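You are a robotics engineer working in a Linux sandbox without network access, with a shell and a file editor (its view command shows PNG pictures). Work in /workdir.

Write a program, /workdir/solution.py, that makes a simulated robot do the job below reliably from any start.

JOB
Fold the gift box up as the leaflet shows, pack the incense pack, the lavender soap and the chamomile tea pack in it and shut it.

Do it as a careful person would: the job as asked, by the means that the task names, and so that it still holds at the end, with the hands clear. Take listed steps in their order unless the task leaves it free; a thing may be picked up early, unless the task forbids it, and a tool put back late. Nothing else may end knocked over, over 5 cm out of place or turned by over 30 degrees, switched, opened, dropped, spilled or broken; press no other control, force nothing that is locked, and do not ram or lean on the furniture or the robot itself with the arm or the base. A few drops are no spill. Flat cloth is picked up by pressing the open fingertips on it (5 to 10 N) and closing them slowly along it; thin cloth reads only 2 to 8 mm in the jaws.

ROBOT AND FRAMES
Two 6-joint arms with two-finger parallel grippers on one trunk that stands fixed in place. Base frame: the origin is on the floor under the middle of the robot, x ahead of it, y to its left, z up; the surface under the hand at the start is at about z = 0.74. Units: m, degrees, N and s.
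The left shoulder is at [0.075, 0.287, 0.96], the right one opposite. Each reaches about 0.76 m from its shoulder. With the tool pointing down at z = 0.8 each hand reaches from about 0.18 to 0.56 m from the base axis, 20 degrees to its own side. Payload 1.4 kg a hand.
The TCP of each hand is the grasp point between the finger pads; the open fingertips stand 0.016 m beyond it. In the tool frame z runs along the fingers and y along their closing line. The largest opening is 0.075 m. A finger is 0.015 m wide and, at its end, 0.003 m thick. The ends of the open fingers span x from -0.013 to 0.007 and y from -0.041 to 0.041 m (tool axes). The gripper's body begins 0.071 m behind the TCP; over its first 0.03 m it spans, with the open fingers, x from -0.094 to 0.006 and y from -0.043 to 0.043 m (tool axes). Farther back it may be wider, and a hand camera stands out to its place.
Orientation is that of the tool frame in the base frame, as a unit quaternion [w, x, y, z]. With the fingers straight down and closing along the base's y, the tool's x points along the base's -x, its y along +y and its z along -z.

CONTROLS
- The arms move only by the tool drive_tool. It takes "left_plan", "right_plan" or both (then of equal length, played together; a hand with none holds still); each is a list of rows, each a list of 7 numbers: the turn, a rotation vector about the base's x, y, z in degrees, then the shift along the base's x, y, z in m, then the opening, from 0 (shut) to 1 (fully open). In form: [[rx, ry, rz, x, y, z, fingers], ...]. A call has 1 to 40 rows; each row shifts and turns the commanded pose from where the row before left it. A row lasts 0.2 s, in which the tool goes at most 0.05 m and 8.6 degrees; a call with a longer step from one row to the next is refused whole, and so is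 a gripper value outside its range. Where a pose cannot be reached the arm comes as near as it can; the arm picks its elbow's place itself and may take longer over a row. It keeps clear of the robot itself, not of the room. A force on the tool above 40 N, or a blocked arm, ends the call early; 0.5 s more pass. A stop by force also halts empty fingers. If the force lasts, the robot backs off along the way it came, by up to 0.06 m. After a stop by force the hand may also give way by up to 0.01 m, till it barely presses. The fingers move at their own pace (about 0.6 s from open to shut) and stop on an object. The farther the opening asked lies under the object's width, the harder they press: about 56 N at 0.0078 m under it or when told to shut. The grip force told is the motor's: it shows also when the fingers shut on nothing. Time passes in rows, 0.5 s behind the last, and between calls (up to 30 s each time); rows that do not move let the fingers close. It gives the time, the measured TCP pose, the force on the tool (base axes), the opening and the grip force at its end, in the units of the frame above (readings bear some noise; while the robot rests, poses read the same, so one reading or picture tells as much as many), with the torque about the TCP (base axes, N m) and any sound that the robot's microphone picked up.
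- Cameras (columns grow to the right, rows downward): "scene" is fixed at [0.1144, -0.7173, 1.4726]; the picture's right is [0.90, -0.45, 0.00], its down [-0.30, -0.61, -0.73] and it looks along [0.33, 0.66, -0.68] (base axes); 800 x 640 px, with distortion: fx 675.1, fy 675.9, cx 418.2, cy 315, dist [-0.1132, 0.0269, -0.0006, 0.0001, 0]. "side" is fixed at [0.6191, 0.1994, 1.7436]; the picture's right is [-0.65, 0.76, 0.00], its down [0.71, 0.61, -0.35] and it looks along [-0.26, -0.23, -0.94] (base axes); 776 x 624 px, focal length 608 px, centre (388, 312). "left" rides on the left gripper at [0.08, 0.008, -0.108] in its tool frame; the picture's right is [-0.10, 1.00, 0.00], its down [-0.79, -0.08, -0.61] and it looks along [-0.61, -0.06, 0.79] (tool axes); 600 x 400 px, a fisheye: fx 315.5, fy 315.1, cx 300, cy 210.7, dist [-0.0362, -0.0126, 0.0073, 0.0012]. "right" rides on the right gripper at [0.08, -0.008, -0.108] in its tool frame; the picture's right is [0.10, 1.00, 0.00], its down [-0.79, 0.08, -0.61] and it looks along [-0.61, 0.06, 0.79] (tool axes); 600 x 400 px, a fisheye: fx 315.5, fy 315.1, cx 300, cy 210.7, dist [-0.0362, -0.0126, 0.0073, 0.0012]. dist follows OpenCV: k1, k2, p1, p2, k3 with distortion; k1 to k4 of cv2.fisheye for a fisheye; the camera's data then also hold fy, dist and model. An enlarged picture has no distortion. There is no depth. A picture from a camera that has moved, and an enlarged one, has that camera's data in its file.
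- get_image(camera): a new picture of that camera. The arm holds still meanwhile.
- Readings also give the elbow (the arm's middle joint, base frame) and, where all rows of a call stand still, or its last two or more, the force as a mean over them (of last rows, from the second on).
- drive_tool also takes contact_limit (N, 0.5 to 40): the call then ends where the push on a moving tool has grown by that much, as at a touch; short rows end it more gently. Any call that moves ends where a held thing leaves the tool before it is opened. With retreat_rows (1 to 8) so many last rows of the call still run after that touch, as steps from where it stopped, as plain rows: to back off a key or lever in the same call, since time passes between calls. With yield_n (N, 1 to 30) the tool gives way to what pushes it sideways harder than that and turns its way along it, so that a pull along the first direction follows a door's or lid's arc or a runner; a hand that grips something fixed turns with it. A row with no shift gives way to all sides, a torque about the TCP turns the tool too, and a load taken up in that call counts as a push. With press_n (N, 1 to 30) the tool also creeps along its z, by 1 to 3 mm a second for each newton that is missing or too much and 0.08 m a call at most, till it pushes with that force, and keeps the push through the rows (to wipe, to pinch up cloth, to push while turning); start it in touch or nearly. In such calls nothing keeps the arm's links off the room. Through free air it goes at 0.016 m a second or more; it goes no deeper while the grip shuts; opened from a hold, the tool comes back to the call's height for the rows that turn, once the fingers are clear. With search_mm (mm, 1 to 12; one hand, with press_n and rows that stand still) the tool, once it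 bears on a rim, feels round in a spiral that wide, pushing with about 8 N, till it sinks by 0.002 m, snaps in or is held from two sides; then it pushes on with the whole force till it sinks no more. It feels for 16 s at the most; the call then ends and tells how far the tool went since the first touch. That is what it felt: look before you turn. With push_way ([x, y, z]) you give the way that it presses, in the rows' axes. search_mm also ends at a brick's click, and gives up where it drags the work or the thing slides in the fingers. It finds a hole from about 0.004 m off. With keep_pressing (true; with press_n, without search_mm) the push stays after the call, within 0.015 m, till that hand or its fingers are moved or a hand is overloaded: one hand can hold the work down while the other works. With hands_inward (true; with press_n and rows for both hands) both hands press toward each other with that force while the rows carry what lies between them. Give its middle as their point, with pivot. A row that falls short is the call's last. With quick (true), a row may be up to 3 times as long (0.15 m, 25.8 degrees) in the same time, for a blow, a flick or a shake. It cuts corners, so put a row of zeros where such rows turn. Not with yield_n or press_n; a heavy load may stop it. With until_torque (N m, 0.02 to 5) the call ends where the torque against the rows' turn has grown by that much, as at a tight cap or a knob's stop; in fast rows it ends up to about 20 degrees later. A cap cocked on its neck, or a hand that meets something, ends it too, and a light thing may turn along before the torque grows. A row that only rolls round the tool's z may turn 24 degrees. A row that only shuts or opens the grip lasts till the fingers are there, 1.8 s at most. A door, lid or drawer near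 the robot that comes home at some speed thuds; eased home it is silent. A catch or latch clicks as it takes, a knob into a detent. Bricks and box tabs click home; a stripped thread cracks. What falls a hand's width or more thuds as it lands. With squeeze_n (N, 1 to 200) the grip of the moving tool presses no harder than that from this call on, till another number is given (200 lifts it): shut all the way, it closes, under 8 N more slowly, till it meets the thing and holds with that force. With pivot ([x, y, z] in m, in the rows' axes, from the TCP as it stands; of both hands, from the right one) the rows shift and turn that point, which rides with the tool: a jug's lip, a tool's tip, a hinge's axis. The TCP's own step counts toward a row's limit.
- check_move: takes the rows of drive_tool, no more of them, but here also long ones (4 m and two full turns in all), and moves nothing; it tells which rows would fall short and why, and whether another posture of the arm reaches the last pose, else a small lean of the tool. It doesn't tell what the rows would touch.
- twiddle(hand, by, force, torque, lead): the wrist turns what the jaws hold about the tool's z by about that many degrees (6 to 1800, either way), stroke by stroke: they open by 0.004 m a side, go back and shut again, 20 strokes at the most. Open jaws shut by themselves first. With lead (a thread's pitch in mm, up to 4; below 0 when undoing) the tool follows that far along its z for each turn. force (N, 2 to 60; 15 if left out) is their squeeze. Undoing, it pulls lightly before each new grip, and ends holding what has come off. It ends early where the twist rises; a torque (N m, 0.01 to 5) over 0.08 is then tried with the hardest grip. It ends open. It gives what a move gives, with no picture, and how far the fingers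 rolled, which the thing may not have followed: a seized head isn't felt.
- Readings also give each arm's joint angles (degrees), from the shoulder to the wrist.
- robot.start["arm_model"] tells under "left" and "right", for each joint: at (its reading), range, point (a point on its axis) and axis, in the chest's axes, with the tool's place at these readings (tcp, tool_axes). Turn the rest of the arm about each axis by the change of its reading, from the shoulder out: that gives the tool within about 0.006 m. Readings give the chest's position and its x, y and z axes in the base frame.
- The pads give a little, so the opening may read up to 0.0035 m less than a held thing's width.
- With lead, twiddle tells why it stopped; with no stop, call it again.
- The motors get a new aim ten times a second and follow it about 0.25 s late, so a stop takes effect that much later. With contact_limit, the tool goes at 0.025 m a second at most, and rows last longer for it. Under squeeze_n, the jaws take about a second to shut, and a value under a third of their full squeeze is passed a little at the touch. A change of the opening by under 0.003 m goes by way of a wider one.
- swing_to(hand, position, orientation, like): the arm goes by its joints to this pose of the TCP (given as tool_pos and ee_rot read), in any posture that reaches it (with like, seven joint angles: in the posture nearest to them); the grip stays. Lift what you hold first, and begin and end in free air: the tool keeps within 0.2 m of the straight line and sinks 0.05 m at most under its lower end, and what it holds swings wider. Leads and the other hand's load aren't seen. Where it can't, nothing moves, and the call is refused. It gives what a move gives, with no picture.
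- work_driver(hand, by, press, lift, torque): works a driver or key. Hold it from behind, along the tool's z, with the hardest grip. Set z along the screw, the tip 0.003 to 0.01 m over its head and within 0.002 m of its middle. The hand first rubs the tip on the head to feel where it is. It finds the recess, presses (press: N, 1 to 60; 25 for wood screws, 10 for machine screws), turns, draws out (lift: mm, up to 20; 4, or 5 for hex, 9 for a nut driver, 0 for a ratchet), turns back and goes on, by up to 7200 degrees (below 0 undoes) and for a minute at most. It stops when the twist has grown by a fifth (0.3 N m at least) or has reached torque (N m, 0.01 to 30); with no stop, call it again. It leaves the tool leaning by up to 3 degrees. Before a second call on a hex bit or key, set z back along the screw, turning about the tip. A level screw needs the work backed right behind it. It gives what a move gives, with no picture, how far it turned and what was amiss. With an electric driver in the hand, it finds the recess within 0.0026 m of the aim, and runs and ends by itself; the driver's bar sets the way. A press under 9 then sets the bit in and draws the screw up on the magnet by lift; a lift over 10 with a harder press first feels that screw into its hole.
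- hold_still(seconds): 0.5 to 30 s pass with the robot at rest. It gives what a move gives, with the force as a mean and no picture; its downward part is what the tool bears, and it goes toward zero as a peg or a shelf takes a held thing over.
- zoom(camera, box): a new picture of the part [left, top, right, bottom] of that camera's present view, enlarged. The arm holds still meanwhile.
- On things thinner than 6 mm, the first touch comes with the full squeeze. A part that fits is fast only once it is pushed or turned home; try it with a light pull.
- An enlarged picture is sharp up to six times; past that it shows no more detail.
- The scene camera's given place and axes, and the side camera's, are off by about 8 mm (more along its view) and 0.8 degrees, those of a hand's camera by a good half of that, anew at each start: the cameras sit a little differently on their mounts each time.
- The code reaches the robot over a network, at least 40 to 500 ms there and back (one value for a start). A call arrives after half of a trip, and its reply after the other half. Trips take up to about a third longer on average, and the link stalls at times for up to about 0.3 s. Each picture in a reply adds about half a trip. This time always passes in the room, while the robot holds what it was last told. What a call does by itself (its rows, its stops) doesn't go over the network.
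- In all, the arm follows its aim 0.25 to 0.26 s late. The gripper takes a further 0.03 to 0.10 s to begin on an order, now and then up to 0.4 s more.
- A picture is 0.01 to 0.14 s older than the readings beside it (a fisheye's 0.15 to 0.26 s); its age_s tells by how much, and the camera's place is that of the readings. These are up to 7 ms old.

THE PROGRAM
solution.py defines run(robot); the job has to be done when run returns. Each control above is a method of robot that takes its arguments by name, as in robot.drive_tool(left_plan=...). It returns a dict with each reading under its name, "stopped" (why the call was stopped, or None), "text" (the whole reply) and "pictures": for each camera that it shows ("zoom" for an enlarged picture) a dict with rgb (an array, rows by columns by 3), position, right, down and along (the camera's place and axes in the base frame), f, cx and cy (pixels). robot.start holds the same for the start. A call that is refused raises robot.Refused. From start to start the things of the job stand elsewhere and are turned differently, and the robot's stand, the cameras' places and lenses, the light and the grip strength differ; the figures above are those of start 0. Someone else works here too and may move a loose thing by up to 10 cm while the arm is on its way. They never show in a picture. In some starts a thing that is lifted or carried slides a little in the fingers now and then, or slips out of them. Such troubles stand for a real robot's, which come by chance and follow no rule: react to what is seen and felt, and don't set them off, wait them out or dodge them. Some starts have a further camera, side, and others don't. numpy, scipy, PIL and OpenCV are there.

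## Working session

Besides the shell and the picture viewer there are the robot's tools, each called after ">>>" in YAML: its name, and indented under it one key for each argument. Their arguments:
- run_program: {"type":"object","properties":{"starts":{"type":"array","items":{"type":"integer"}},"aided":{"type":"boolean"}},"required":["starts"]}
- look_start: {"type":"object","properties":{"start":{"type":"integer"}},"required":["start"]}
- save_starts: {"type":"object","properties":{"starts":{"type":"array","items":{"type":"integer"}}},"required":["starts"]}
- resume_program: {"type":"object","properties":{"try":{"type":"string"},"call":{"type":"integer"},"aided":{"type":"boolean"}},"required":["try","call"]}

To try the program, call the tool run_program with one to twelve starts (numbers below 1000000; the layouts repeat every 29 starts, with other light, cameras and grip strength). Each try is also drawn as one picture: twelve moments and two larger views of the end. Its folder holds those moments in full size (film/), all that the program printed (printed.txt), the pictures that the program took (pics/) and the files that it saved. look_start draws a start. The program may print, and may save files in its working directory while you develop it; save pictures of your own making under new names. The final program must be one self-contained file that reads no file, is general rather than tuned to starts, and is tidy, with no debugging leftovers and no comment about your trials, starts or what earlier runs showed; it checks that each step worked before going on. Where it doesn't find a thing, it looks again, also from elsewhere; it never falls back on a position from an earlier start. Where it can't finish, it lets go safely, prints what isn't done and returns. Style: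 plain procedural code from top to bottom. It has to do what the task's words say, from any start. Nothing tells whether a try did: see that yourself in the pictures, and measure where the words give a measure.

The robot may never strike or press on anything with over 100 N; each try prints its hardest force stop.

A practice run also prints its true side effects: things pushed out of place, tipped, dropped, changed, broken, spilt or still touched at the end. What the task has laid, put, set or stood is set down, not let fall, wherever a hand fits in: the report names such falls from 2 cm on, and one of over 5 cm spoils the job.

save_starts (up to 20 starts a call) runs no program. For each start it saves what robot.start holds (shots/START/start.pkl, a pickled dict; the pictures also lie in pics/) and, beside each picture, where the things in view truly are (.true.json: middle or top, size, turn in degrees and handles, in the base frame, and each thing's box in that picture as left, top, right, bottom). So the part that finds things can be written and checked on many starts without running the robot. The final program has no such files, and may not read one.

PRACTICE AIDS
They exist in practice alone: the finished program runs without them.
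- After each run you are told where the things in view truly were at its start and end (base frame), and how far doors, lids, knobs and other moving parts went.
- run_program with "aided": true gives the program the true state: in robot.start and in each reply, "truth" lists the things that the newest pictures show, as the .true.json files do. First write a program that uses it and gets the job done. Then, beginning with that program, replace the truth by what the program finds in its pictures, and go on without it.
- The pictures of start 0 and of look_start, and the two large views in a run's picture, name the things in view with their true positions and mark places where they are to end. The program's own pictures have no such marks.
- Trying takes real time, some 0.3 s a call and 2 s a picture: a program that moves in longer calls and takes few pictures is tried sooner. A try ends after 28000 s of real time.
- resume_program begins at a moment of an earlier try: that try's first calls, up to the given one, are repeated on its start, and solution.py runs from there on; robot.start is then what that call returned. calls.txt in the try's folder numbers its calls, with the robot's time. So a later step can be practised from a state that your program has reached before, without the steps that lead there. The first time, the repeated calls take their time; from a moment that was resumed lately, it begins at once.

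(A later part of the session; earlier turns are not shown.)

```bash
cd /workdir; cat fin/4_box.py
```

```text
# ---------------------------------------------------------------- getting hold of the blank

# Where the box lies (x, y, turn) while its sides and its ears are folded.
SIDE_PLACES = {1: (341, -91, 15), -1: (385, -92, -4)}
EAR_PLACE = (381, -105, 11)


def place_box(x, y, yaw):
    """Moves the box frame, so that a hand which holds the box takes it along with its next move."""
    box.origin, box.axes = np.array([x, y, TABLE], float), turn(yaw * Z)


def flat_spot(hand, y, limits, shift=np.zeros(3), twist=0):
    """The pose (box frame) in which this hand touches the blank at this Y, where the arm will be most at ease once the
    blank has been shifted and twisted by so much."""
    x = np.clip(345 - (box.origin + box.axes @ (turn(twist * Z) @ (y * Y) + shift))[0], *limits)
    return tip_at([x, y, 0], box.axes.T @ aim(180 - 30 * SIDE[hand], -8))


def calibrate(hand):
    """Measures over the flat blank how the camera sits on this hand, and how the hand lies off its readings."""
    arm, y = arms[hand], 160 if hand == 'left' else -45
    travel(hand, shifted(flat_spot(hand, y, (-55, 20)), 90 * Z, 75))
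    look(hand, slack=ANYWHERE, moved=True)
    spot = shifted(flat_spot(hand, y, (-55, 20)), 45 * Z, 75)
    go(hand, spot, linger=3)
    arm.mount = calibrate_mount(picture(hand), arm.mount, arm.read.grip)
    seen, read = [], []
    for outward in (-30, 130):
        go(hand, shifted(spot, box.axes.T @ [0, outward * SIDE[hand], 45]), linger=3)
        look(hand, moved=True, least=50)
        seen.append(measured(hand))
        read.append(arm.read)
    seen_way, read_way = seen[1].p - seen[0].p, read[1].p - read[0].p
    tilt = turn((heading(read_way) - heading(seen_way)) * Z) @ seen[0].R @ read[0].R.T
    link.note('bias', hand, turn_of(tilt), [round(TABLE + a.p[2] - b.p[2], 1) for a, b in zip(seen, read)], round(norm(seen_way) - norm(read_way), 1))  #D
    check(abs(norm(seen_way) - norm(read_way)) < 10 and norm(turn_of(tilt)) < 10, 'the blank has moved meanwhile')
    arm.bias = ((TABLE + seen[0].p[2] - read[0].p[2]) * Z, tilt)
    look(hand, moved=True)
    travel(hand, rest_pose(hand))


def find_blank():
    """Finds the blank, calibrates both hands over it, and finds the things to pack."""
    find_box(survey(), (0, 180), 60)
    if box.axes[0, 0] < 0:
        take_stock(-link.mirror)
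        find_box(survey(), (0,), 60)
    for hand in SIDE:
        calibrate(hand)
    find_items(survey())


# Points on the blank's edge behind which a finger can hook (also at the opposite X), and the way in which it then pushes.
HOOKS = {'left': (((77, 303, 0), -X), ((127.5, 230, 0), -X), ((0, 324, 0), -Y), ((108, 269, 0), (-0.35, -0.94, 0))),
         'right': (((88, -165, 0), -X), ((0, -183.3, 0), Y))}


def hooked_way(hand, shift, twist):
    """The first and last pose of a finger that pushes this hand's end of the blank by an edge, if there is one. The
    finger trails behind the hand, or it would dig into the cloth."""
    hooks = HOOKS[hand] if hand == 'left' or box.angles['front'] < 5 else ()
    for lean, (point, push), s, turned in product((20, 32, 8), hooks, (1, -1), (0, 45, -45, 90, -90)):
        point, push = np.multiply([point, push], [s, 1, 1])
        step = turn(twist * Z) @ point + shift - point
        R = turn(lean * np.cross(Z, push)) @ aim(heading(push) + turned)
        way = tip_at(point - 16 * push, R), tip_at(point + step - 4 * push, R)
        if step @ push > max(4, 0.75 * norm(step), norm(shift) / 3 + abs(twist)) and all(at_ease(hand, to_base(p)) for p in way):
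            return way


def pressed_way(hand, shift, twist):
    """The same for a finger that presses on the card, and slips on it a good deal."""
    for y in (300, 260, 215, 160) if hand == 'left' else (-160, -105, -45) if box.angles['front'] < 5 else (-45,):
        spot = flat_spot(hand, y, (-60, 70) if box.angles['side+'] < 10 else (-15, 15), shift, twist)
        step = turn(twist * Z) @ spot.p + shift - spot.p
        way = spot, shifted(spot, step + min(14, 2 * norm(step)) * unit(step))
        if all(at_ease(hand, to_base(pose)) for pose in way):
            break
    return way


def drag_stroke(shift, twist, by_edge):
    ways = {hand: way for hand in SIDE if by_edge and (way := hooked_way(hand, shift, twist))}
    ways = ways or {hand: pressed_way(hand, shift, twist) for hand in SIDE}
    link.note('drag', shift[:2], round(twist), [(h[0], _v(tip_of(way[0])), round(heading(way[0].R[:, 0])), _v(way[0].R[:, 2] * 10)) for h, way in ways.items()])  #D
    move(**{hand: [shifted(start, 80 * Z), shifted(start, 12 * Z)] for hand, (start, _) in ways.items()}, spin=8)
    for stage, speed in ((0, 8), (1, 10)):
        move(**{hand: [shifted(way[stage], -(1 + sink(hand, way[stage].p, 4)) * Z)] for hand, way in ways.items()}, speed=speed)
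        [dev_state(f'  s{stage}', hand) for hand in ways]  #D
    lags = {hand: (tip_of(end) - tip_of(measured(hand))) * [1, 1, 0] for hand, (_, end) in ways.items()}
    move(**{hand: [shifted(commanded(hand), 0.8 * lag)] for hand, lag in lags.items()}, speed=6)
    [dev_state(f'  s2 {_v(tip_of(ways[hand][1]))}', hand) for hand in ways]  #D
    box.origin, box.axes = box.origin + box.axes @ shift, box.axes @ turn(twist * Z)
    move(**{hand: [shifted(measured(hand), up * Z, 0) for up in (5, 80)] for hand in ways}, speed=15)


def drag_box(x, y, yaw, near, judge='right'):
    """Slides the blank to this place with both hands, stroke by stroke, till the `judge` hand finds it near enough.
    After a stroke that has gained little, the fingers try the other way: on the card instead of at its edge, or back."""
    def still_to_go():
        return box.axes.T @ ([x, y, TABLE] - box.origin), turn_of(turn(yaw * Z) @ box.axes.T)[2]

    def miss():
        return max(norm(still_to_go()[0]), abs(still_to_go()[1]) / 0.4)
    if miss() < near and not link.attempt:
        return
    by_edge, before = True, np.inf
    for stroke in range(12):
        for hand in sorted(SIDE, key=lambda hand: hand != judge):
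            lookout = shifted(flat_spot(hand, 185 if hand == 'left' else -115, (-40, 15)), 95 * Z)
            (go if stroke else travel)(hand, lookout)
            look(hand, slack=ANYWHERE if hand == judge else (15, 4), moved=hand == judge)
            if miss() < 9 + 1.5 * stroke:
                return
        shift, twist = still_to_go()
        share = 1 / max(1, norm(shift) / 80, abs(twist) / 18)
        rest = norm(shift) + 3 * abs(twist)
        by_edge, before = by_edge == (rest < max(0.85 * before, before - 15)), rest
        drag_stroke(share * shift, share * twist, by_edge)
    raise Mishap('the blank does not slide to its place')


def holder_axes(hand):
    return aim(180, -15, -25 * SIDE[hand])


def bear_down(hand, force):
    """Makes a hand that touches something press on it with about this force."""
    for _ in range(2):
        lack = min(28, sink(hand, measured(hand).p, force)) - (measured(hand).p - commanded(hand).p)[2]
        dev_state(f'bear {lack:.0f}', hand)  #D
        if lack > 2:
            nudge(hand, -lack * Z, speed=6)


def hold_down(hand, x, y, force):
    go(hand, tip_at([x, y, 70], holder_axes(hand)), tip_at([x, y, 12], holder_axes(hand)), speed=25)
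    go(hand, tip_at([x, y, 4 - min(28, sink(hand, [x, y, 0], force))], holder_axes(hand)), speed=8)
    bear_down(hand, force)


def lift_off(hand):
    go(hand, *(Pose(measured(hand).p + up * Z, holder_axes(hand), 0) for up in (5, 80)), speed=15)


def check_card(hand, complaint):
    check(1 < arms[hand].read.grip < 5, complaint)


def pinch_card(hand, name):
    jaws(hand, 0)
    check_card(hand, f'the fingers missed the panel {name}')


def overbend(hand, name, poses, seconds, kept, **pace):
    """Card keeps about 0.6 of the angle at which it is held for some seconds, so every crease is overbent. The angle
    that it will have `kept` is noted pose by pose, in case the panel slides out of the fingers on the way."""
    for pose, angle in zip(poses, np.linspace(box.angles[name], 0.85 * kept, len(poses))):
        go(hand, pose, linger=0, **pace)
        check_card(hand, f'the panel {name} slid out of the fingers')
        box.angles[name] = angle
    wait(seconds)
    box.angles[name] = kept
    dev_state('dwell', hand)  #D
    check_card(hand, f'the panel {name} slid out of the fingers')


# ---------------------------------------------------------------- leaflet, step 2: the sides

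def pinch_ear(s):
    """The flat blank's only handle: the right hand grips a front ear from edge to edge, one finger in the cut beside it."""
    def pose(dx, dy, height):
        return tip_at([s * (92.9 + dx), -139.2 + dy, height], aim(90 - 5 * s), 43, -s)

    def touch(dx, dy):
        """Sets the fingers down, and gives the height at which the arm reads the inner one."""
        settle('right', pose(dx, dy, clear + 3.5), 0.7)
        look('right', slack=(4, 2), least=35)
        settle('right', pose(dx, dy, clear), 0.5)
        nudge('right', -(clear + depth) * Z, speed=4, linger=2)
        dev_state('down', 'right')  #D
        read = arms['right'].read
        return (tip_of(read) - s * 21.5 * read.R[:, 1])[2]
    go('right', pose(0, 0, 60), pose(5, -8, 24), linger=2)
    look('right', slack=(12, 4), moved=True)
    clear, depth = 4.5 + box.angles[named('side', s)] / 8, 1 + sink('right', pose(0, 0, 0).p, 3)
    table = touch(4, -13)
    for dx, dy in ((0, 1.3), (0, 0), (-1, -0.7), (1, -0.7), (0, -1.5), (-2, -1.2), (2, -1.2)):
        nudge('right', (clear + depth + 6.5) * Z, speed=6)
        height = touch(dx, dy) - table
        link.note('height', round(height, 2))  #D
        if height < 1.3:
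            return check(24 < jaws('right', 0) < 36, 'the ear slid out of the fingers')
    raise Mishap('the fingers find no hold on the ear')


def on_side(s, angle, radius, grip=0, height=0):
    """The left hand astride a side that stands at this angle, its tip that far from the crease."""
    R = turn(s * (90 - angle) * Y)
    return tip_at(np.array([91.6 * s, 42, CARD / 2 + height]) + radius * R[:, 2], R @ aim(90, -35), grip)


def fold_side(s):
    """The right hand raises the side a little by its ear. The left hand takes the side over and creases it."""
    name, other = named('side', s), named('side', -s)
    lean, raised, folding, end = (68, 52, (365, -100, 11), SIDE_PLACES[-1]) if s > 0 else (75, 50, (350, -100, 16), EAR_PLACE)
    ready = tip_at([10, 120, 130], aim(105, -20), 54)

    def astride(angle, radius):
        aside = 35 * s * np.sin(np.radians(lean - min(angle, lean))) / np.sin(np.radians(lean))
        return shifted(on_side(s, lean, radius, 44), aside * X)
    if link.attempt:
        travel('left', ready)
        look('left', {name: 6}, (12, 4), guesses=[{name: angle} for angle in (0, 25, 55, 85)])
        if box.angles[name] < 10:
            box.angles[name] = 0
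    drag_box(*SIDE_PLACES[s], near=0 if s > 0 else 20, judge='left')
    go('left', ready)
    by_ear = box.angles[name] < 42
    if by_ear:
        go('right', tip_at([50 * s, -150, 110], aim(120), 60))
        pinch_ear(s)
        held, start = commanded('right'), box.angles[name]
        hinge = tip_of(held) - s * 21.5 * held.R[:, 1] + Z
        go('right', *(swung(held, hinge, -s * angle * Y) for angle in np.linspace(0, raised - start, 4)[1:]), spin=4)
        box.angles[name] = raised
        check(arms['right'].read.grip > 24, 'the ear slid out of the fingers')
    go('left', shifted(astride(box.angles[name], 62), [-20 * s, 10, 15]), astride(box.angles[name], 58), speed=25)
    look('left', {other: 2, name: 6}, (10, 4))
    angle = box.angles[name]
    check(angle > 40, 'the side did not rise')
    settle('left', astride(angle, 50), 2, rounds=1)
    nudge('left', astride(angle, 20).p - measured('left').p, speed=12)
    settle('left', astride(angle, 20), 2.5, rounds=2)
    jaws('left', 0)
    if by_ear:
        jaws('right', 41)
        off = commanded('right')
        go('right', shifted(off, [0, -15, 18]), shifted(off, [0, -35, 25]), tip_at([100 * s, -190, 70], aim(90, 0, 30 * s), 50),
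           tip_at([-60, -230, 110], aim(120), 60))
    check_card('left', 'the fingers missed the side')
    box.origin = box.origin + box.axes @ (astride(angle, 20).p - on_side(s, lean, 20).p)
    box.angles[name] = lean
    look('left', {name: 3}, (6, 3), moved=True)
    radius = np.clip(norm((tip_of(measured('left')) - [91.6 * s, 0, CARD / 2])[::2]), 14, 32)
    go('left', on_side(s, 90, radius, height=3), linger=0)
    place_box(*folding)
    press = -sink('left', 90 * s * X, 3)
    go('left', on_side(s, 90, radius, height=3), speed=12, spin=3)
    box.angles.update({named('ear', s): -13, named('rear', s): -13})
    overbend('left', name, [on_side(s, angle, radius, height=press) for angle in np.linspace(90, 150, 7)], 10, 85, spin=5)
    go('left', *(on_side(s, angle, radius, height=press / 2) for angle in (134, 119, 103, 88)), on_side(s, 88, radius, height=3),
       spin=6, linger=0)
    place_box(*end)
    go('left', on_side(s, 88, radius, height=3), on_side(s, 88, radius, height=-1), speed=12, spin=3)
    jaws('left', 40)
    go('left', on_side(s, 90, 75, 40), speed=12, spin=3)
    look('left', {other: 2, name: 5}, (12, 4), moved=True)
    check(box.angles[name] > 74, 'the side sprang back')


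# ---------------------------------------------------------------- leaflet, step 3: the four ears

def on_ear(name, angle, away, grip=0, height=29, skew=0):
    """A hand astride an ear from above, its camera toward the ear's free end or `away` from it."""
    s, end = (1 if name[-1] == '+' else -1), (1 if name.startswith('rear') else -1)
    direction = end * (90 + s * angle)
    point = np.array([92.6 * s, 78.3 * end, height + (0 if away else 2)]) + (31 if away else 43) * turn(direction * Z)[:, 0]
    return tip_at(point, aim(direction + 180 * away + s * end * skew, 0 if away else (29 - height) / 4), grip)


def fold_ear(hand, name, away, skew, entry):
    def pose(angle, height):
        return on_ear(name, angle, away, 56 if link.attempt else 40, height, skew)
    go(hand, entry, pose(box.angles[name], 75), pose(box.angles[name], 60), spin=8)
    look(hand, {'side+': 2, 'side-': 2, name: 5})
    start = box.angles[name]
    go(hand, pose(start, 58), pose(start, 29), speed=15)
    pinch_card(hand, name)
    overbend(hand, name, [on_ear(name, angle, away) for angle in np.linspace(start + skew, 149, 9)], 8, 88)
    go(hand, *(on_ear(name, angle, away) for angle in (128, 106, 85)), linger=0)
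    jaws(hand, 24)
    go(hand, on_ear(name, 85, away, 24, 70))


def fold_ears():
    drag_box(*EAR_PLACE, near=20)
    if min(box.angles[name] for name in ('ear+', 'ear-', 'rear-')) < 80:
        go('left', tip_at([0, 150, 120], aim(135, -15), 60), tip_at([55, 240, 80], holder_axes('left'), 60))
        hold_down('left', 55, 240, 7)
        for name, away, skew, entry in (('ear+', False, 0, tip_at([60, -130, 100], aim(200), 40)),
                                        ('ear-', True, 15, tip_at([0, -110, 90], aim(170), 40)),
< truncated lines 296-299 >
...s('right')))
    hold_down('right', 0, -150, 7)
    if measured('left').p[2] < 60:
        lift_off('left')
    if box.angles['rear+'] < 80:
        fold_ear('left', 'rear+', False, 0, tip_at([70, 150, 90], aim(120), 40))
    lift_off('right')
    go('left', tip_at([40, 130, 130], aim(150), 40), rest_pose('left'))


# ---------------------------------------------------------------- leaflet, steps 4 and 5: the front wall

ROLLED = {'front': 90, 'top': 82, 'inner': 98, 'side+': 88, 'side-': 88}
HALF_ROLLED = {'front': 50, 'top': 55, 'inner': 60}
WALL_STATES = ({'front': 0, 'top': 0, 'inner': 0}, {'front': 25, 'top': 0, 'inner': 0}, {'front': 48, 'top': 25, 'inner': 8}, HALF_ROLLED, ROLLED)


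def look_over_wall(guesses=()):
    travel('right', tip_at([-50, -80, 130], aim(180, -15), 40))
    look('right', slack=ANYWHERE, moved=True, guesses=guesses)


def look_at_front():
    go('right', tip_at([0, -130, 130], aim(150), 40), tip_at([-70, -150, 120], aim(180, -25, 15), 60))
    look('right', {'front': 5, 'top': 5 if link.attempt else 0.5}, (12, 4), moved=True, guesses=WALL_STATES if link.attempt else ())


def start_front_crease():
    """Tips the box forward by a side, so that the table bends the front wall up enough for a finger to get under it."""
    def pose(tilt, grip=0, height=24, press=0):
        return shifted(swung(tip_at([92.3, -42, height], aim(90, -25), grip), -81.5 * Y, tilt * X), -press * Z)
    go('left', rest_pose('left'))
    go('right', tip_at([60, -80, 110], aim(130), 40), pose(0, 40, 62))
    look('right', {'side+': 2, 'side-': 2}, moved=True)
    go('right', pose(0, 40, 58), pose(0, 40), speed=15)
    pinch_card('right', 'side+')
    go('right', *(pose(tilt, press=3) for tilt in np.linspace(0, 55, 6)), spin=4, linger=2)
    box.angles['front'] = 24
    wait(5)
    go('right', *(pose(tilt) for tilt in np.linspace(55, 0, 6)), spin=4)
    jaws('right', 40)
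    go('right', pose(0, 40, 70))


def on_wall(height, grip, roll=0, inward=0):
    return tip_at([0, inward - 78.3, height], aim(180, -10, roll), grip)


def roll_front_wall():
    """One finger pushes the wall up and its inner half over the ears. Then both fingers press the halves together."""
    def pose(front, top, inner, radius, slope, grip, gap, lead=0):
        R, t = panel_frames({'front': front, 'top': top, 'inner': inner})['inner']
        return tip_at(R @ [0, -136.5 - radius, -CARD / 2 - gap] + t + lead * Y, aim(180, -10, 90 - slope), grip, 1)
    go('left', tip_at([0, 60, 120], holder_axes('left')))
    hold_down('left', 0, 25, 9)
    look('right', slack=(4, 2))
    if box.angles['front'] > 38:
        # The wall is bent over from before and may lean under the leading finger, so the other finger comes along low.
        way = [tip_at([0, y, z], aim(180, -10, 45), 75, 1) for y, z in ((-190, 110), (-150, 76), (-107, 76), (-75, 82), (-52, 78), (-34, 70))]
        go('right', *way[:2], speed=20)
        go('right', *way[2:], speed=8)
    else:
        start = box.angles['front']
        go('right', tip_at([0, -225, 70], aim(180, -10, 35)), shifted(pose(start, 0, 0, 28, 55, 0, 18), -35 * Y),
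           pose(start, 0, 0, 28, 55, 0, 14), speed=20)
        for stage in ((40, 5, 5, 26, 55, 0, 2, 3), (60, 12, 8, 26, 58, 10, 2, 6), (78, 15, 10, 28, 62, 35, 2, 9), (90, 30, 12, 30, 65, 50, 2, 12)):
            go('right', pose(*stage), speed=10)
    box.angles.update(HALF_ROLLED)
    for stage in ((90, 50, 25, 32, 65, 54, 0, 10), (90, 65, 45, 35, 68, 54, -2, 6), (90, 75, 62, 38, 72, 48, -4, 2)):
        go('right', pose(*stage), speed=10)
    go('right', on_wall(4, 34, 10, 4), on_wall(-6, 30, 3, 2), speed=5, spin=4)
    dev_state('low', 'right')  #D
    lift_off('left')
    go('left', tip_at([0, 200, 150], holder_axes('left')))
    go('right', on_wall(2, 30), on_wall(3, 14), speed=6, spin=4, linger=0)
    check(7 < jaws('right', 0) < 12 and tip_of(measured('right'))[2] < 17, 'the inner wall did not come down')
    box.angles.update(ROLLED)
    jaws('right', 13)
    stroke_inner_wall()


def stroke_inner_wall():
    """Presses the wall's halves together, and lets the pads slide down them, which takes the tabs into their slots."""
    if link.clicks < 2:
        go('right', on_wall(15, 13), speed=8)
        jaws('right', 0)
        jaws('right', 0, 9)
        nudge('right', -(8 + sink('right', -78 * Y, 17)) * Z, speed=4, linger=2)
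        dev_state('stroke', 'right')  #D
        if link.clicks < 2:
            jaws('right', 0, 4)
        else:
            go('right', shifted(measured('right'), -2 * Z, 0), speed=8)
        jaws('right', 13)
    go('right', on_wall(12, 24), on_wall(72, 24), speed=15)


def seat_tabs():
    """Presses on the wall's top until both tabs have clicked home."""
    for x, force in ((0, 10), (0, 18)):
        if link.clicks < 2:
            go('right', tip_at([x, -76, 75], aim(90), 30), spin=8)
            look('right', moved=True, guesses=[HALF_ROLLED])
            check(box.angles['front'] > 80, 'the front wall sprang out')
            settle('right', tip_at([x, -76, 62], aim(90)), 1.5, rounds=2)
            above = commanded('right')
            nudge('right', -(10 + sink('right', -76 * Y, force)) * Z, speed=6, linger=2)
            dev_state('seat', 'right')  #D
            go('right', shifted(above, 15 * Z))


def fold_front_wall():
    if link.attempt:
        look_over_wall(WALL_STATES)
    if box.angles['front'] < 80:
        drag_box(*EAR_PLACE, near=25)
        look_at_front()
    if box.angles['front'] < 15:
        start_front_crease()
        look_at_front()
        check(box.angles['front'] > 15, 'the front wall did not rise')
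    if box.angles['front'] < 80:
        link.clicks = 0
        roll_front_wall()
    elif link.clicks < 2:
        go('right', on_wall(75, 30), on_wall(15, 30), speed=15)
        stroke_inner_wall()
    seat_tabs()
    check(link.clicks >= 2 or link.attempt > 2, 'the tabs did not click home')
    go('left', rest_pose('left'))


# ---------------------------------------------------------------- leaflet, steps 6 and 7: back wall, wings and flap

def wall_grip(tilt=0):
    return shifted(swung(tip_at([0, -78.3, 18], aim(180, -25)), 81.5 * Y, -tilt * X), -2 * Z)


def holds_wall():
    return arms['right'].command.grip == 0 and 7 < arms['right'].read.grip < 12


def grip_wall(grip):
    go('right', shifted(grip, 55 * Z, 30))
    go('right', shifted(grip, 0, 30), speed=15)
    jaws('right', 0, 28)
    check(holds_wall(), 'the fingers missed the front wall')


def slide_box(x, y, yaw):
    held = commanded('right')
    place_box(x, y, yaw)
    go('right', shifted(held, Z), held, speed=10, spin=3)


def carry_box(x, y, yaw):
    """The right hand slides the box to this place by its front wall, and keeps hold of it. Close to the robot's
    stand only an upright hand fits in."""
    if not holds_wall():
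        look_over_wall()
        if not at_ease('right', to_base(wall_grip())):
            grip_wall(tip_at([28, -78.3, 20], aim(180, 4)))
            slide_box(x, y, yaw)
            release_wall()
            look_over_wall()
        grip_wall(wall_grip())
    slide_box(x, y, yaw)


def release_wall():
    jaws('right', 14)
    jaws('right', 30)
    nudge('right', 60 * Z)


def behind_lid(back, lid, y, gap=3):
    """The shut left hand on the outside of the lid, at the blank's Y."""
    R, t = panel_frames({'back': back, 'lid': lid})['lid']
    return tip_at(R @ [0, y, -CARD / 2 - gap] + t, aim(180, -10, -35))


def lid_guesses(steps):
    return [{'back': box.angles['back'] + step} for step in steps]


def look_at_lid(steps=(-12, 12)):
    travel('left', tip_at([-60, 230, 220], aim(180, -25, -20), 60))
    look('left', {'back': 5, 'lid': 3}, (12, 4), guesses=lid_guesses(steps))


def get_behind_lid(y):
    back, lid = box.angles['back'], box.angles['lid']
    ready = behind_lid(back, lid, y, 25)
    go('left', Pose(np.r_[0, ready.p[1] + 55, 230], ready.R, 0), shifted(ready, 55 * Y), behind_lid(back, lid, y, 20))


def raise_back_wall():
    """Tips the box backward, so that the table starts the crease, and then pushes the lid up and over."""
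    carry_box(388, -118, 7)
    if link.attempt:
        look_at_lid((-20, 20, 40))
    if box.angles['back'] < 12:
        go('left', rest_pose('left'))
        go('right', *(wall_grip(tilt) for tilt in np.linspace(0, 50, 5)), spin=4)
        box.angles['back'] = 17
        wait(6)
        go('right', *(wall_grip(tilt) for tilt in np.linspace(50, 0, 5)), spin=4)
        check(holds_wall(), 'the front wall slid out of the fingers')
        look_at_lid((-10, 8))
        check(box.angles['back'] > 10, 'the back wall did not rise')
    get_behind_lid(300)
    stages = [stage for stage in ((35, 3), (55, 6), (75, 12), (88, 22), (90, 38)) if stage[0] > box.angles['back']]
    go('left', *(behind_lid(*stage, 300) for stage in stages), speed=15)
    box.angles.update(back=44, lid=16)
    wait(9)
    go('left', behind_lid(75, 25, 300), behind_lid(55, 15, 300), shifted(behind_lid(55, 15, 300), [0, 60, 15]), speed=20)


def astride_panel(name, point, direction, up, angles, grip=0):
    """A hand that grips a panel at this point of the blank, its fingers along `direction` in the panel's plane."""
    z, y = turn(direction * Z)[:, 0], up * Z
    R, t = panel_frames({**box.angles, **angles})[name]
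    return tip_at(R @ [*point, 0] + t, R @ np.array([np.cross(y, z), y, z]).T, grip)


def lid_still_up():
    if box.angles['back'] < 25:
        box.angles['lid'] = min(box.angles['lid'], 20)
        raise_back_wall()


def fold_wing(s):
    name = named('wing', s)

    def pose(angle, grip=0):
        return astride_panel(name, (118 * s, 244), -98 if s > 0 else -86, -s, {name: angle}, grip)
    carry_box(*((385, -120, 15) if s > 0 else (400, -125, 15)))
    if link.attempt:
        look_at_lid()
        lid_still_up()
        travel('left', backed(pose(0, 58), 75))
    go('left', backed(pose(0, 58), 62), backed(pose(0, 58), 45), spin=8)
    look('left', {'back': 4, 'lid': 2, name: 0.5}, (10, 3), guesses=lid_guesses((-8, 8)))
    start = box.angles[name]
    go('left', backed(pose(start, 58), 40), pose(start, 58), speed=15)
    settle('left', pose(start, 58), 4, rounds=1)
    pinch_card('left', name)
    overbend('left', name, [pose(angle) for angle in np.linspace(start, 157, 9)], 9, 90)
    go('left', *(pose(angle) for angle in (134, 111, 88)), linger=0)
    jaws('left', 24)
    go('left', backed(pose(88, 24), 60))
    box.angles.update(back=box.angles['back'] - 3, lid=box.angles['lid'] - 1)


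def fold_flap():
    """The flap is creased less than the wings, so that it will press on the front wall and keep the lid shut."""
    def pose(back, lid, flap, grip=0):
        return astride_panel('flap', (0, 302), -50, -1, {'back': back, 'lid': lid, 'flap': flap}, grip)
    carry_box(372, -115, 0)
    if link.attempt:
        look_at_lid()
        lid_still_up()
    ready = backed(pose(box.angles['back'], box.angles['lid'], 0, 70), 55)
    lookout = shifted(ready, -(45 + 12 * link.attempt) * ready.R[:, 1])
    if link.attempt:
        travel('left', lookout)
    go('left', lookout, spin=8)
    look('left', {'back': 4, 'lid': 2, 'flap': 8 if link.attempt else 2}, (10, 3), guesses=lid_guesses((-8, 8)))
    start = np.array([box.angles[name] for name in ('back', 'lid', 'flap')])
    go('left', backed(pose(*start, 70), 45), pose(*start, 70), speed=15)
    pinch_card('left', 'flap')
    change = [19, 6, 128] - start
    shares = ((0.25, 0.15), (0.5, 0.3), (0.75, 0.45), (1, 0.6), (1, 0.8), (1, 1))
    overbend('left', 'flap', [pose(*(start + change * [lower, lower, fold])) for lower, fold in shares], 9, 73, speed=15, spin=5)
    go('left', pose(19, 6, 109), pose(23, 8, 90), pose(29, 11, 77), speed=15, spin=5, linger=0)
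    jaws('left', 24)
    go('left', backed(pose(29, 11, 77, 24), 50), speed=15)
    box.angles.update(back=23, lid=16)
    travel('left', rest_pose('left'))


PACKING_PLACE = (372, -30, 12)


def at_packing_place(near):
    return max(norm(box.origin[:2] - PACKING_PLACE[:2]), 3 * abs(heading(box.axes[:, 0]) - PACKING_PLACE[2])) < near


def set_box_down():
    carry_box(*PACKING_PLACE)
    release_wall()
    look_over_wall()
    look('right', {'back': 5}, guesses=lid_guesses((-10, 10)))
    travel('right', rest_pose('right'))


# ---------------------------------------------------------------- leaflet, step 8: shutting the lid

SHUT = {'back': 89, 'lid': 92, 'flap': 87}
SPRUNG = {'back': 51, 'lid': 46, 'flap': 80}
LID_STATES = (SHUT, SPRUNG, {'back': 85, 'lid': 75}, {'back': 48, 'lid': 24}, {'back': 25, 'lid': 16})


def shoehorn(lean, grip, depth=11):
    """The right hand astride the front wall, leaning out, so that its inner finger guides the flap in."""
    R = aim(180, -10, lean)
    return tip_at(np.array([0, -73, 53.5]) + depth * R[:, 2], R, grip, 1)


def lid_is_shut():
    travel('left', tip_at([-70, 130, 220], aim(180, -5, -20), 60))
    look('left', {'back': 4, 'lid': 4}, (15, 5), moved=True, guesses=LID_STATES)
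    travel('left', rest_pose('left'))
    return box.angles['back'] + box.angles['lid'] > 173


def shut_lid():
    if link.attempt and lid_is_shut():
        return
    look_over_wall()
    if not at_packing_place(25):
        set_box_down()
        look_over_wall()
    look_at_lid()
    go('right', on_wall(75, 26), on_wall(36, 26))
    jaws('right', 0, 20)
    check(holds_wall(), 'the fingers missed the front wall')
    get_behind_lid(258)
    stages = [stage for stage in ((50, 14), (65, 16)) if sum(stage) > box.angles['back'] + box.angles['lid']]
    lid = max(22, box.angles['lid'])
    go('left', *(behind_lid(*stage, 258) for stage in stages), behind_lid(85, lid, 258), speed=15)
    go('right', shoehorn(0, 22), shoehorn(20, 22), shoehorn(40, 22), speed=10, spin=6)
    box.angles.update(SPRUNG)
    go('left', *(behind_lid(90, angle, 252 - angle / 5) for angle in (36, 44, 52, 60) if angle > lid), speed=8)
    dev_state('60', 'left')  #D
    check(tip_of(measured('left'))[2] < 126, 'a wing has caught on a side')
    for angle, lean, grip in ((65, 28, 18), (70, 18, 14), (75, 12, 12), (82, 10, 12), (87, 10, 12)):
        move(left=[behind_lid(90, angle, 240, 0)], right=[shoehorn(lean, grip)], speed=4, spin=3, linger=2)
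        dev_state(str(angle), 'left')  #D
    move(left=[behind_lid(90, 90, 240, -4)], right=[shoehorn(14, 14, 0), shoehorn(20, 16, -15)], speed=3, spin=3)
    dev_state('out', 'left')  #D
    go('right', shoehorn(30, 16, -90), speed=12)
    if tip_of(measured('left'))[2] < 78:
        go('left', behind_lid(90, 90, 245, -14), speed=5)
        bear_down('left', 7)
        wait(12)
    dev_state('press', 'left')  #D
    go('left', behind_lid(90, 90, 245, 15), speed=3)
    go('left', behind_lid(90, 90, 245, 70), shifted(behind_lid(90, 90, 245, 70), [0, 120, 80]))
    travel('right', rest_pose('right'))
    wait(5)
    box.angles.update(SHUT)
    check(lid_is_shut(), 'the lid sprang open')
```

```bash
cd /workdir; cat fin/3_motion.py; cat fin/6_run.py; cat fin/dev.py; cat w/x_slip.py
```

```text
# ---------------------------------------------------------------- talking to the robot

HIGH = TABLE + 245
ANYWHERE = (20, 6)


def real(hand):
    """The robot's own name for this hand."""
    return hand if link.mirror > 0 else {'left': 'right', 'right': 'left'}[hand]


def reflection():
    return np.diag([1.0, link.mirror, 1.0])


def reading(reply, hand):
    w, x, y, z = reply[real(hand) + '_ee_rot']
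    M = reflection()
    return Pose(M @ reply[real(hand) + '_tool_pos'] * 1000, M @ Rotation.from_quat([x, y, z, w]).as_matrix() @ M,
                reply[real(hand) + '_grip_width'] * 1000)


def take_stock(mirror):
    """Sets the arms' state up from the latest readings, plain (1) or mirrored (-1). A hand truly lies off its reading
    by a shift and a turn: `bias` is their usual size, `error` what the latest look showed."""
    link.mirror = mirror
    for hand, arm in arms.items():
        arm.read = arm.command = reading(link.reply, hand)
        arm.error = arm.bias = (np.zeros(3), np.eye(3))
        arm.cast = None
        tool, camera = reading(link.robot.start, hand), link.robot.start['pictures'][real(hand)]
        axes = reflection() @ np.array([camera['right'], camera['down'], camera['along']]).T * [mirror, 1, 1]
        arm.mount = (tool.R.T @ (reflection() @ camera['position'] * 1000 - tool.p),
                     tool.R.T @ Rotation.from_matrix(axes).as_matrix())


def ask(control, **arguments):
    """Calls one of the robot's controls, and counts the clicks that it hears."""
    try:
        reply = getattr(link.robot, control)(**arguments)
    except link.robot.Refused as refusal:
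        raise Mishap(f'the robot refused a call ({refusal})')
    link.clicks += sum(line.count('click') for line in reply['text'].split('\n') if line.startswith('heard'))
    dev_called(reply)  #D
    return reply


def call(control, **arguments):
    link.reply = ask(control, **arguments)
    for hand, arm in arms.items():
        arm.read = reading(link.reply, hand)
    return link.reply


def wait(seconds):
    call('hold_still', seconds=float(seconds))


def picture(hand):
    """A new picture of this hand's camera once the arm is at rest, with its colours sorted and its place as well as it
    is known."""
    arm = arms[hand]
    for _ in range(5):
        before = arm.read.p
        wait(0.5)
        if norm(arm.read.p - before) < 3:
            break
    camera = ask('get_image', camera=real(hand))['pictures'][real(hand)]
    rgb = cv2.GaussianBlur(camera['rgb'][:, ::link.mirror].astype(np.float32), (0, 0), 0.7)
    if arm.cast is None:
        arm.cast = colour_cast(rgb)
    p, R = arm.read.p + arm.error[0], arm.error[1] @ arm.read.R
    view = SimpleNamespace(rgb=np.float32(np.minimum(rgb / np.exp(np.insert(arm.cast, 1, 0)), 255)), dist=camera['dist'],
                           focal=np.array([camera['f'], camera['fy']]), tool=p, eye=p + R @ arm.mount[0], axes=R @ arm.mount[1],
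                           centre=np.array([camera['cx'] if link.mirror > 0 else rgb.shape[1] - 1 - camera['cx'], camera['cy']]))
    view.hidden = own_hand(view, arm.mount, arm.read.grip)
    view.colours = sort_colours(view)
    view.evidence = card_evidence(view)
    dev_view(hand, view)  #D
    return view


# ---------------------------------------------------------------- poses

def aim(yaw, pitch=0, roll=0):
    """Tool axes with the fingers down and the camera's side toward `yaw`. The fingers then swing toward the camera's
    side by `pitch`, and along their closing line by `roll`."""
    return turn(yaw * Z) @ np.diag([1.0, -1, -1]) @ turn(pitch * Y) @ turn(-roll * X)


def tip_at(point, R, grip=0, finger=0):
    """The pose that puts the end of one finger's pad (1 or -1), or the middle between both (0), at this point."""
    return Pose(np.array(point, float) - R @ [0, finger * grip / 2, 16], R, grip)


def tip_of(pose):
    return pose.p + 16 * pose.R[:, 2]


def shifted(pose, shift, grip=None):
    return Pose(pose.p + shift, pose.R, pose.grip if grip is None else grip)


def backed(pose, distance):
    return shifted(pose, -distance * pose.R[:, 2])


def swung(pose, point, vector):
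    R = turn(vector)
    return Pose(point + R @ (pose.p - point), R @ pose.R, pose.grip)


def to_box(pose):
    return Pose(box.axes.T @ (pose.p - box.origin), box.axes.T @ pose.R, pose.grip)


def to_base(pose):
    return Pose(box.origin + box.axes @ pose.p, box.axes @ pose.R, pose.grip)


def corrected(hand, pose):
    """A pose in the arm's own terms, as it truly lies in the box frame."""
    shift, R = arms[hand].error
    return to_box(Pose(pose.p + shift, R @ pose.R, pose.grip))


def measured(hand):
    return corrected(hand, arms[hand].read)


def commanded(hand):
    return corrected(hand, arms[hand].command)


def sink(hand, point, force):
    """How far the command must lie below this point of the box frame for the soft arm to press on it with that force."""
    return force * norm((box.origin + box.axes @ point - shoulder(hand))[:2]) ** 2 / 1.05e5


# ---------------------------------------------------------------- moving

def between(a, b, speed=30, spin=7):
    shift, vector = b.p - a.p, turn_of(b.R @ a.R.T)
    count = int(max(1, np.ceil(norm(shift) / speed - 1e-6), np.ceil(norm(vector) / spin - 1e-6)))
    return [Pose(a.p + shift * f, turn(vector * f) @ a.R, a.grip + (b.grip - a.grip) * f if b.grip else 0)
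            for f in np.arange(1, count + 1) / count]


def row(a, b):
    M = reflection()
    return [*map(float, M @ turn_of(b.R @ a.R.T) * link.mirror), *map(float, M @ (b.p - a.p) / 1000), float(min(b.grip / 75, 1))]


def drive(paths, jolts=0, **options):
    """Plays the hands' paths, one pose a row. A call that breaks off harmlessly is taken up again, and so many
    stops by force as `jolts` allows."""
    breaks = 0
    while any(paths.values()):
        count = min(40, max(map(len, paths.values())))
        plans = {}
        for hand, path in paths.items():
            path += [path[-1] if path else arms[hand].command] * (count - len(path))
            plans[real(hand) + '_plan'] = [row(a, b) for a, b in zip([arms[hand].command] + path, path[:count])]
        reply = call('drive_tool', **plans, **options)
        stop = reply['stopped'] or ''
        short = [hand for hand in paths if re.search(f'^{real(hand)}.*reach', reply['text'], re.MULTILINE)]
        stopped_row = re.search(r'row (\d+)', stop)
        done = min(int(stopped_row[1]), count) if stopped_row else count
        for hand, arm in arms.items():
            if hand in paths:
                arm.command, paths[hand] = paths[hand][done - 1], paths[hand][done:]
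            if stop or hand in short:
                goal, arm.command = arm.command, arm.read._replace(grip=arm.command.grip)
                if hand in paths and (stop or paths[hand] or norm(goal.p - arm.read.p) > (15 if breaks else 6)):
                    paths[hand] = between(arm.command, goal) + paths[hand] + [(paths[hand] or [goal])[-1]]
        breaks += bool(stop or short)
        jolts -= bool(stop) and 'left the tool' not in stop
        check(jolts >= 0, 'the arm met something')
        check(breaks < 4, 'the arm cannot follow its path')


def move(speed=30, spin=7, linger=1, **ways):
    """Takes each hand that is named through its poses, which are given in the box frame."""
    paths = {}
    for hand, poses in ways.items():
        path, (shift, R) = [arms[hand].command], arms[hand].error
        for pose in map(to_base, poses):
            path += between(path[-1], Pose(pose.p - shift, R.T @ pose.R, pose.grip), speed, spin)
        paths[hand] = path[1:] + path[-1:] * linger
    drive(paths)


def go(hand, *poses, **pace):
    move(**{hand: poses}, **pace)


def nudge(hand, shift, **pace):
    go(hand, shifted(commanded(hand), shift), **pace)


def jaws(hand, opening, squeeze=200):
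    """Opens or shuts the fingers, and gives the width at which they stand."""
    drive({hand: [arms[hand].command._replace(grip=opening)] * (3 if opening else 5)}, jolts=2, squeeze_n=squeeze)
    dev_state('jaws', hand)  #D
    return arms[hand].read.grip


def settle(hand, pose, near, rounds=3):
    """Corrects the command until the soft arm has truly come to this pose."""
    for _ in range(rounds):
        now, command = measured(hand), commanded(hand)
        shift, R = pose.p - now.p, pose.R @ now.R.T
        if norm(shift) < near and norm(turn_of(R)) < 1:
            return
        go(hand, Pose(command.p + shift, R @ command.R, pose.grip))


def within_reach(hand, pose):
    """This pose (base frame), moved toward or away from the shoulder, or else also set upright, as far as the arm needs it."""
    out = (pose.p - shoulder(hand)) * [1, 1, 0]
    steps = sorted((step for step in range(-400, 200, 10) if norm(out) + step > 220), key=abs)
    poses = (Pose(pose.p + step * unit(out), R, pose.grip) for R in (pose.R, aim(heading(pose.R[:, 0]), -10)) for step in steps)
    return next((near for near in poses if joint_margin(hand, near) > 8), pose)


def travel(hand, goal):
    """To a pose (box frame) over the top of everything; the wrist turns by way of its middle position."""
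    arms[hand].error = arms[hand].bias
    start, end = (within_reach(hand, pose._replace(p=np.r_[pose.p[:2], max(pose.p[2], HIGH)]))
                  for pose in (arms[hand].command, to_base(goal)))
    middle = (start.p + end.p) / 2
    middle = within_reach(hand, Pose(middle, aim(heading(shoulder(hand) - middle)), goal.grip))
    go(hand, *map(to_box, (start, middle, end)), goal, spin=8)


def rest_pose(hand):
    return to_box(Pose(np.array([290.0, 330 * SIDE[hand], HIGH]), aim(180), 75))


def let_go():
    """Opens the fingers, draws them off whatever they touch and takes both hands up out of the way."""
    for hand, arm in arms.items():
        arm.error = arm.bias
        if arm.command.grip < 30 and arm.read.grip > 1:
            jaws(hand, min(arm.read.grip + 16, 75))
    for hand in sorted(SIDE, key=lambda hand: -arms[hand].read.p[2]):
        if arms[hand].read.p[2] < HIGH - 20:
            with suppress(Mishap):
                go(hand, backed(measured(hand)._replace(grip=arms[hand].command.grip), 60), speed=15)
        travel(hand, rest_pose(hand))


# ---------------------------------------------------------------- keeping track of the box

def look(hand, free=None, slack=(8, 3), moved=False, guesses=(), least=20):
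    """Measures the box, and the creases in `free`, with this hand's camera. What differs from the expected is put down
    to the arm's error or, if the box may have `moved`, to the box. `guesses` are other states it may be in.
    `slack` is the expected error of its place and turn; at `least` so many points of its edges must agree."""
    arm = arms[hand]
    view, places = picture(hand), [(box.origin, box.axes)]
    D.lag = box.axes.T @ (arm.read.p - arm.command.p)  #D
    if arm.command.grip > 0 or arm.read.grip < 1:
        # At a stop the robot resets its command, not quite to the pose that it reports. A free hand shows where it lies.
        arm.command = shifted(arm.command, 0.4 * (arm.read.p - arm.command.p))
    if slack == ANYWHERE:
        places += likely_places([view], box.angles, *places[0], range(-100, 101, 25), range(-100, 101, 25), range(-24, 25, 12))
    fit = fit_box(view, places, [box.angles] + [{**box.angles, **guess} for guess in guesses], free or {}, slack)
    dev_fit(hand, fit, free, slack, guesses)  #D
    check(fit.count >= least and fit.bare < 0.3, 'the box is not as it was thought to be')
    box.angles = fit.angles
    R = fit.axes @ arm.mount[1].T
    p = fit.eye - R @ arm.mount[0]
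    if moved:
        box.axes = turn(turn_of(arm.bias[1] @ arm.read.R @ R.T)[2] * Z)
        box.origin = np.r_[(arm.read.p - box.axes @ p)[:2], TABLE]
    arm.error = (box.origin + box.axes @ p - arm.read.p, box.axes @ R @ arm.read.R.T)


def survey():
    """Four pictures of the table from high up, from other places at each attempt."""
    views, aside = [], (0, 40, -40, 70)[link.attempt % 4]
    for arm in arms.values():
        arm.error = arm.bias
    for x, y, outward, pitch in ((360, 290, -60, 8), (320, 240, 25, 0)):
        move(**{hand: [to_box(Pose(np.array([x, s * (y + aside), HIGH]), aim(180 + s * outward, pitch), 0))]
                for hand, s in SIDE.items()}, spin=8, linger=3)
        views += [picture(hand) for hand in SIDE]
    move(**{hand: [rest_pose(hand)] for hand in SIDE})
    return views


def find_box(views, yaws, spread, guesses=({},)):
    """Searches the whole table for the box, turned by one of these angles give or take `spread`, in one of these states."""
    free = {'back': 12, 'lid': 8} if box.angles['back'] > 10 else {}
    fits = []
    for yaw, guess in product(yaws, guesses):
        angles = {**box.angles, **guess}
        for place in likely_places(views, angles, TABLE * Z, turn(yaw * Z), range(220, 550, 40), range(-280, 281, 40),
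                                   range(-spread, spread + 1, 15)):
            state = fit_silhouette(views, *place, angles, free, (30, 10))[1:]
            fits.append((sum(fit_box(view, [state[:2]], state[2:], {}, (25, 5)).score for view in views), *state[:2], angles))
    score, box.origin, box.axes, box.angles = max(fits, key=lambda fit: fit[0])
    link.note('find_box', [round(fit[0]) for fit in fits], dev_box())  #D
    check(score > 80, 'the box is not to be seen')


# ---------------------------------------------------------------- the job

def start_afresh(step):
    """After a mishap: hands off, and a new look at the whole table."""
    let_go()
    if step is not find_blank:
        views = survey()
        find_box(views, [heading(box.axes[:, 0])], 30, LID_STATES if step is shut_lid else ({},))
        if step in (park, pack):
            find_items(views)
        if step is not shut_lid:
            look_over_wall()
            travel('right', rest_pose('right'))


def carry_out(title, step, *arguments):
    """Tries a step a few times, and tells whether it worked."""
    for link.attempt in range(4):
        try:
            link.note('==', title, link.attempt)  #D
            if link.attempt:
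                start_afresh(step)
            step(*arguments)
            return True
        except Mishap as mishap:
            print(f'{title}: {mishap}')
            link.note('!!', mishap)  #D
    return False


def run(robot):
    link.robot, link.reply, link.clicks = robot, robot.start, 0
    take_stock(1)
    place_box(0, 0, 0)
    box.angles = dict.fromkeys(PANELS, 0)
    steps = [('find the blank', find_blank),
             *((f'clear the {name} out of the way', park, name) for name in ITEMS),
             ('fold the far side up', fold_side, 1),
             ('fold the near side up', fold_side, -1),
             ('fold the ears in', fold_ears),
             ('fold and lock the front wall', fold_front_wall),
             ('raise the back wall', raise_back_wall),
             ('fold the near wing', fold_wing, -1),
             ('fold the far wing', fold_wing, 1),
             ('fold the flap', fold_flap),
             ('set the box down for packing', set_box_down),
             *((f'pack the {name}', pack, name) for name in ITEMS),
             ('shut the lid', shut_lid)]
    for number, step in enumerate(steps):
        if not carry_out(*step):
            print('Not done:', '; '.join(title for title, *_ in steps[number:]))
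            carry_out('let go', let_go)
            return
    print('The gift box is folded, packed and shut.')


# ---- dev only
import pickle
np.set_printoptions(suppress=True,precision=1,linewidth=200)
SH={'left side':'side-','right side':'side+','left front ear':'ear-','right front ear':'ear+','left back ear':'rear-','right back ear':'rear+','front wall':'front','wall top':'top','inner wall':'inner','back wall':'back','lid':'lid','left lid wing':'wing-','right lid wing':'wing+','lid flap':'flap'}
D=SimpleNamespace(log=[],true={},shown={},things={},views=[],n=0)
def _note(*a): D.log.append(f"{link.reply.get('time_s',0):.0f} "+' '.join(map(str,a)))
link.note=_note
def _v(v): return ','.join(str(int(round(x))) for x in v)
def _truth(r):
    for t in r.get('truth',[]):
        if 'now' in t and t['name'][9:] in SH:
            n=SH[t['name'][9:]]; D.true[n if link.mirror>0 else n.translate({43:45,45:43})]=t['now']
        elif 'yaw' in t: D.things[t['name']]=t
def _pose(n):
    t=D.things.get(n)
    if t: return np.array(t['centre'])*1000*[1,link.mirror,1],(t['yaw'] if link.mirror>0 else 180-t['yaw'])
def dev_box():
    t=_pose('gift box'); return f"est {_v([*box.origin[:2],heading(box.axes[:,0])])}"+(f" true {_v([*t[0][:2],t[1]])}" if t else '')
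def dev_called(r):
    _truth(r); D.n+=1
    if r.get('stopped'): _note('STOP',r['stopped'][:75])
    for l in r['text'].split('\n'):
        if not l.startswith(('stops so far','time_s','left_','right_','chest','left joints','right joints','stopped','picture','scene','taken','left:','right:')) and l.strip(): _note('>>',l[:5]+l[l.find('('):][:110] if 'reach' in l else l[:100])
def _changes():
    ch={k:v for k,v in D.true.items() if abs(v-D.shown.get(k,0))>1.5}; D.shown.update(ch); return ' '.join(f'{k}{v:.0f}' for k,v in ch.items())
def dev_state(tag,h):
    a=arms[h]; F=box.axes.T@reflection()@link.reply[real(h)+'_force']
    _note(tag,h[0],f"w{a.read.grip:.1f} tip {_v(tip_of(measured(h)))} e {_v(measured(h).p-commanded(h).p)} F {_v(F)} |",_changes())
def dev_view(h,v): D.views.append(dict(h=h,t=link.reply.get('time_s',0),view={k:(np.clip(x,0,255).astype(np.uint8) if k=='rgb' else x) for k,x in vars(v).items() if k not in('colours','evidence','hidden')},mount=arms[h].mount,width=arms[h].read.grip,origin=box.origin,axes=box.axes,angles=dict(box.angles),true=dict(D.true),read=tuple(arms[h].read),pose=_pose('gift box'),q=link.reply[real(h)+'_joint angles'],mirror=link.mirror))
def dev_fit(h,f,free,slack,guesses):
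    D.views[-1].update(fit={**vars(f),'angles':dict(f.angles)},free=free,slack=slack,guesses=guesses); R=f.axes@arms[h].mount[1].T; m=measured(h)
    _note(f"look#{len(D.views)-1} {h[0]} n{f.count} b{f.bare:.2f} d {_v(f.eye-R@arms[h].mount[0]-m.p)} t {_v(turn_of(R@m.R.T))} lag {_v(getattr(D,'lag',[0]))}",*[f"{n}{f.angles[n]:.0f}({D.true.get(n,0):.0f})" for n in free or {}],dev_box())
def dev_item(tag,n):
    i=items[n]; t=_pose(n)
    _note(f'item#{len(D.views)-1}',tag,n[:7],i and f"q{i.quality:.2f} at {_v([*i.centre,i.yaw])} inbox {_v(box.axes.T@(i.centre-box.origin))}",i and t and f"err {_v([*(i.centre-t[0]),(i.yaw-t[1]+90)%180-90])}")
_run=run
def run(robot):
    link.mirror=1; link.reply=robot.start; _truth(robot.start)
    try: _run(robot)
    finally:
        _note('END',D.n,'calls',{k:round(v) for k,v in D.true.items()}); open('log.txt','w').write('\n'.join(D.log)+'\n'); pickle.dump(D.views,open('views.pkl','wb'))

import random
CH=SimpleNamespace(rng=None,done=set(),front=None)
def _rng():
    CH.rng=CH.rng or random.Random(int(link.robot.start['pictures']['left']['rgb'].sum()))
    return CH.rng
_ob=overbend
def overbend(hand,name,poses,seconds,kept,**pace):
    if name not in CH.done and _rng().random()<0.3:
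        k=_rng().randrange(1,len(poses)); link.note('FORCED slip',name,k,len(poses))
        poses=poses[:k]+[poses[k]._replace(grip=16)]*(len(poses)-k)
    CH.done.add(name)
    _ob(hand,name,poses,seconds,kept,**pace)
_go=go
def go(hand,*poses,**pace):
    _go(hand,*poses,**pace)
    if CH.front is not None and hand=='right':
        CH.front-=1
        if CH.front<0: CH.front=None; raise Mishap('FORCED')
_roll=roll_front_wall
def roll_front_wall():
    if 'front' not in CH.done:
        CH.done.add('front'); CH.front=_rng().choice((3,4,5,6,7,8,9,10)); link.note('FORCED front',CH.front)
    _roll()
```

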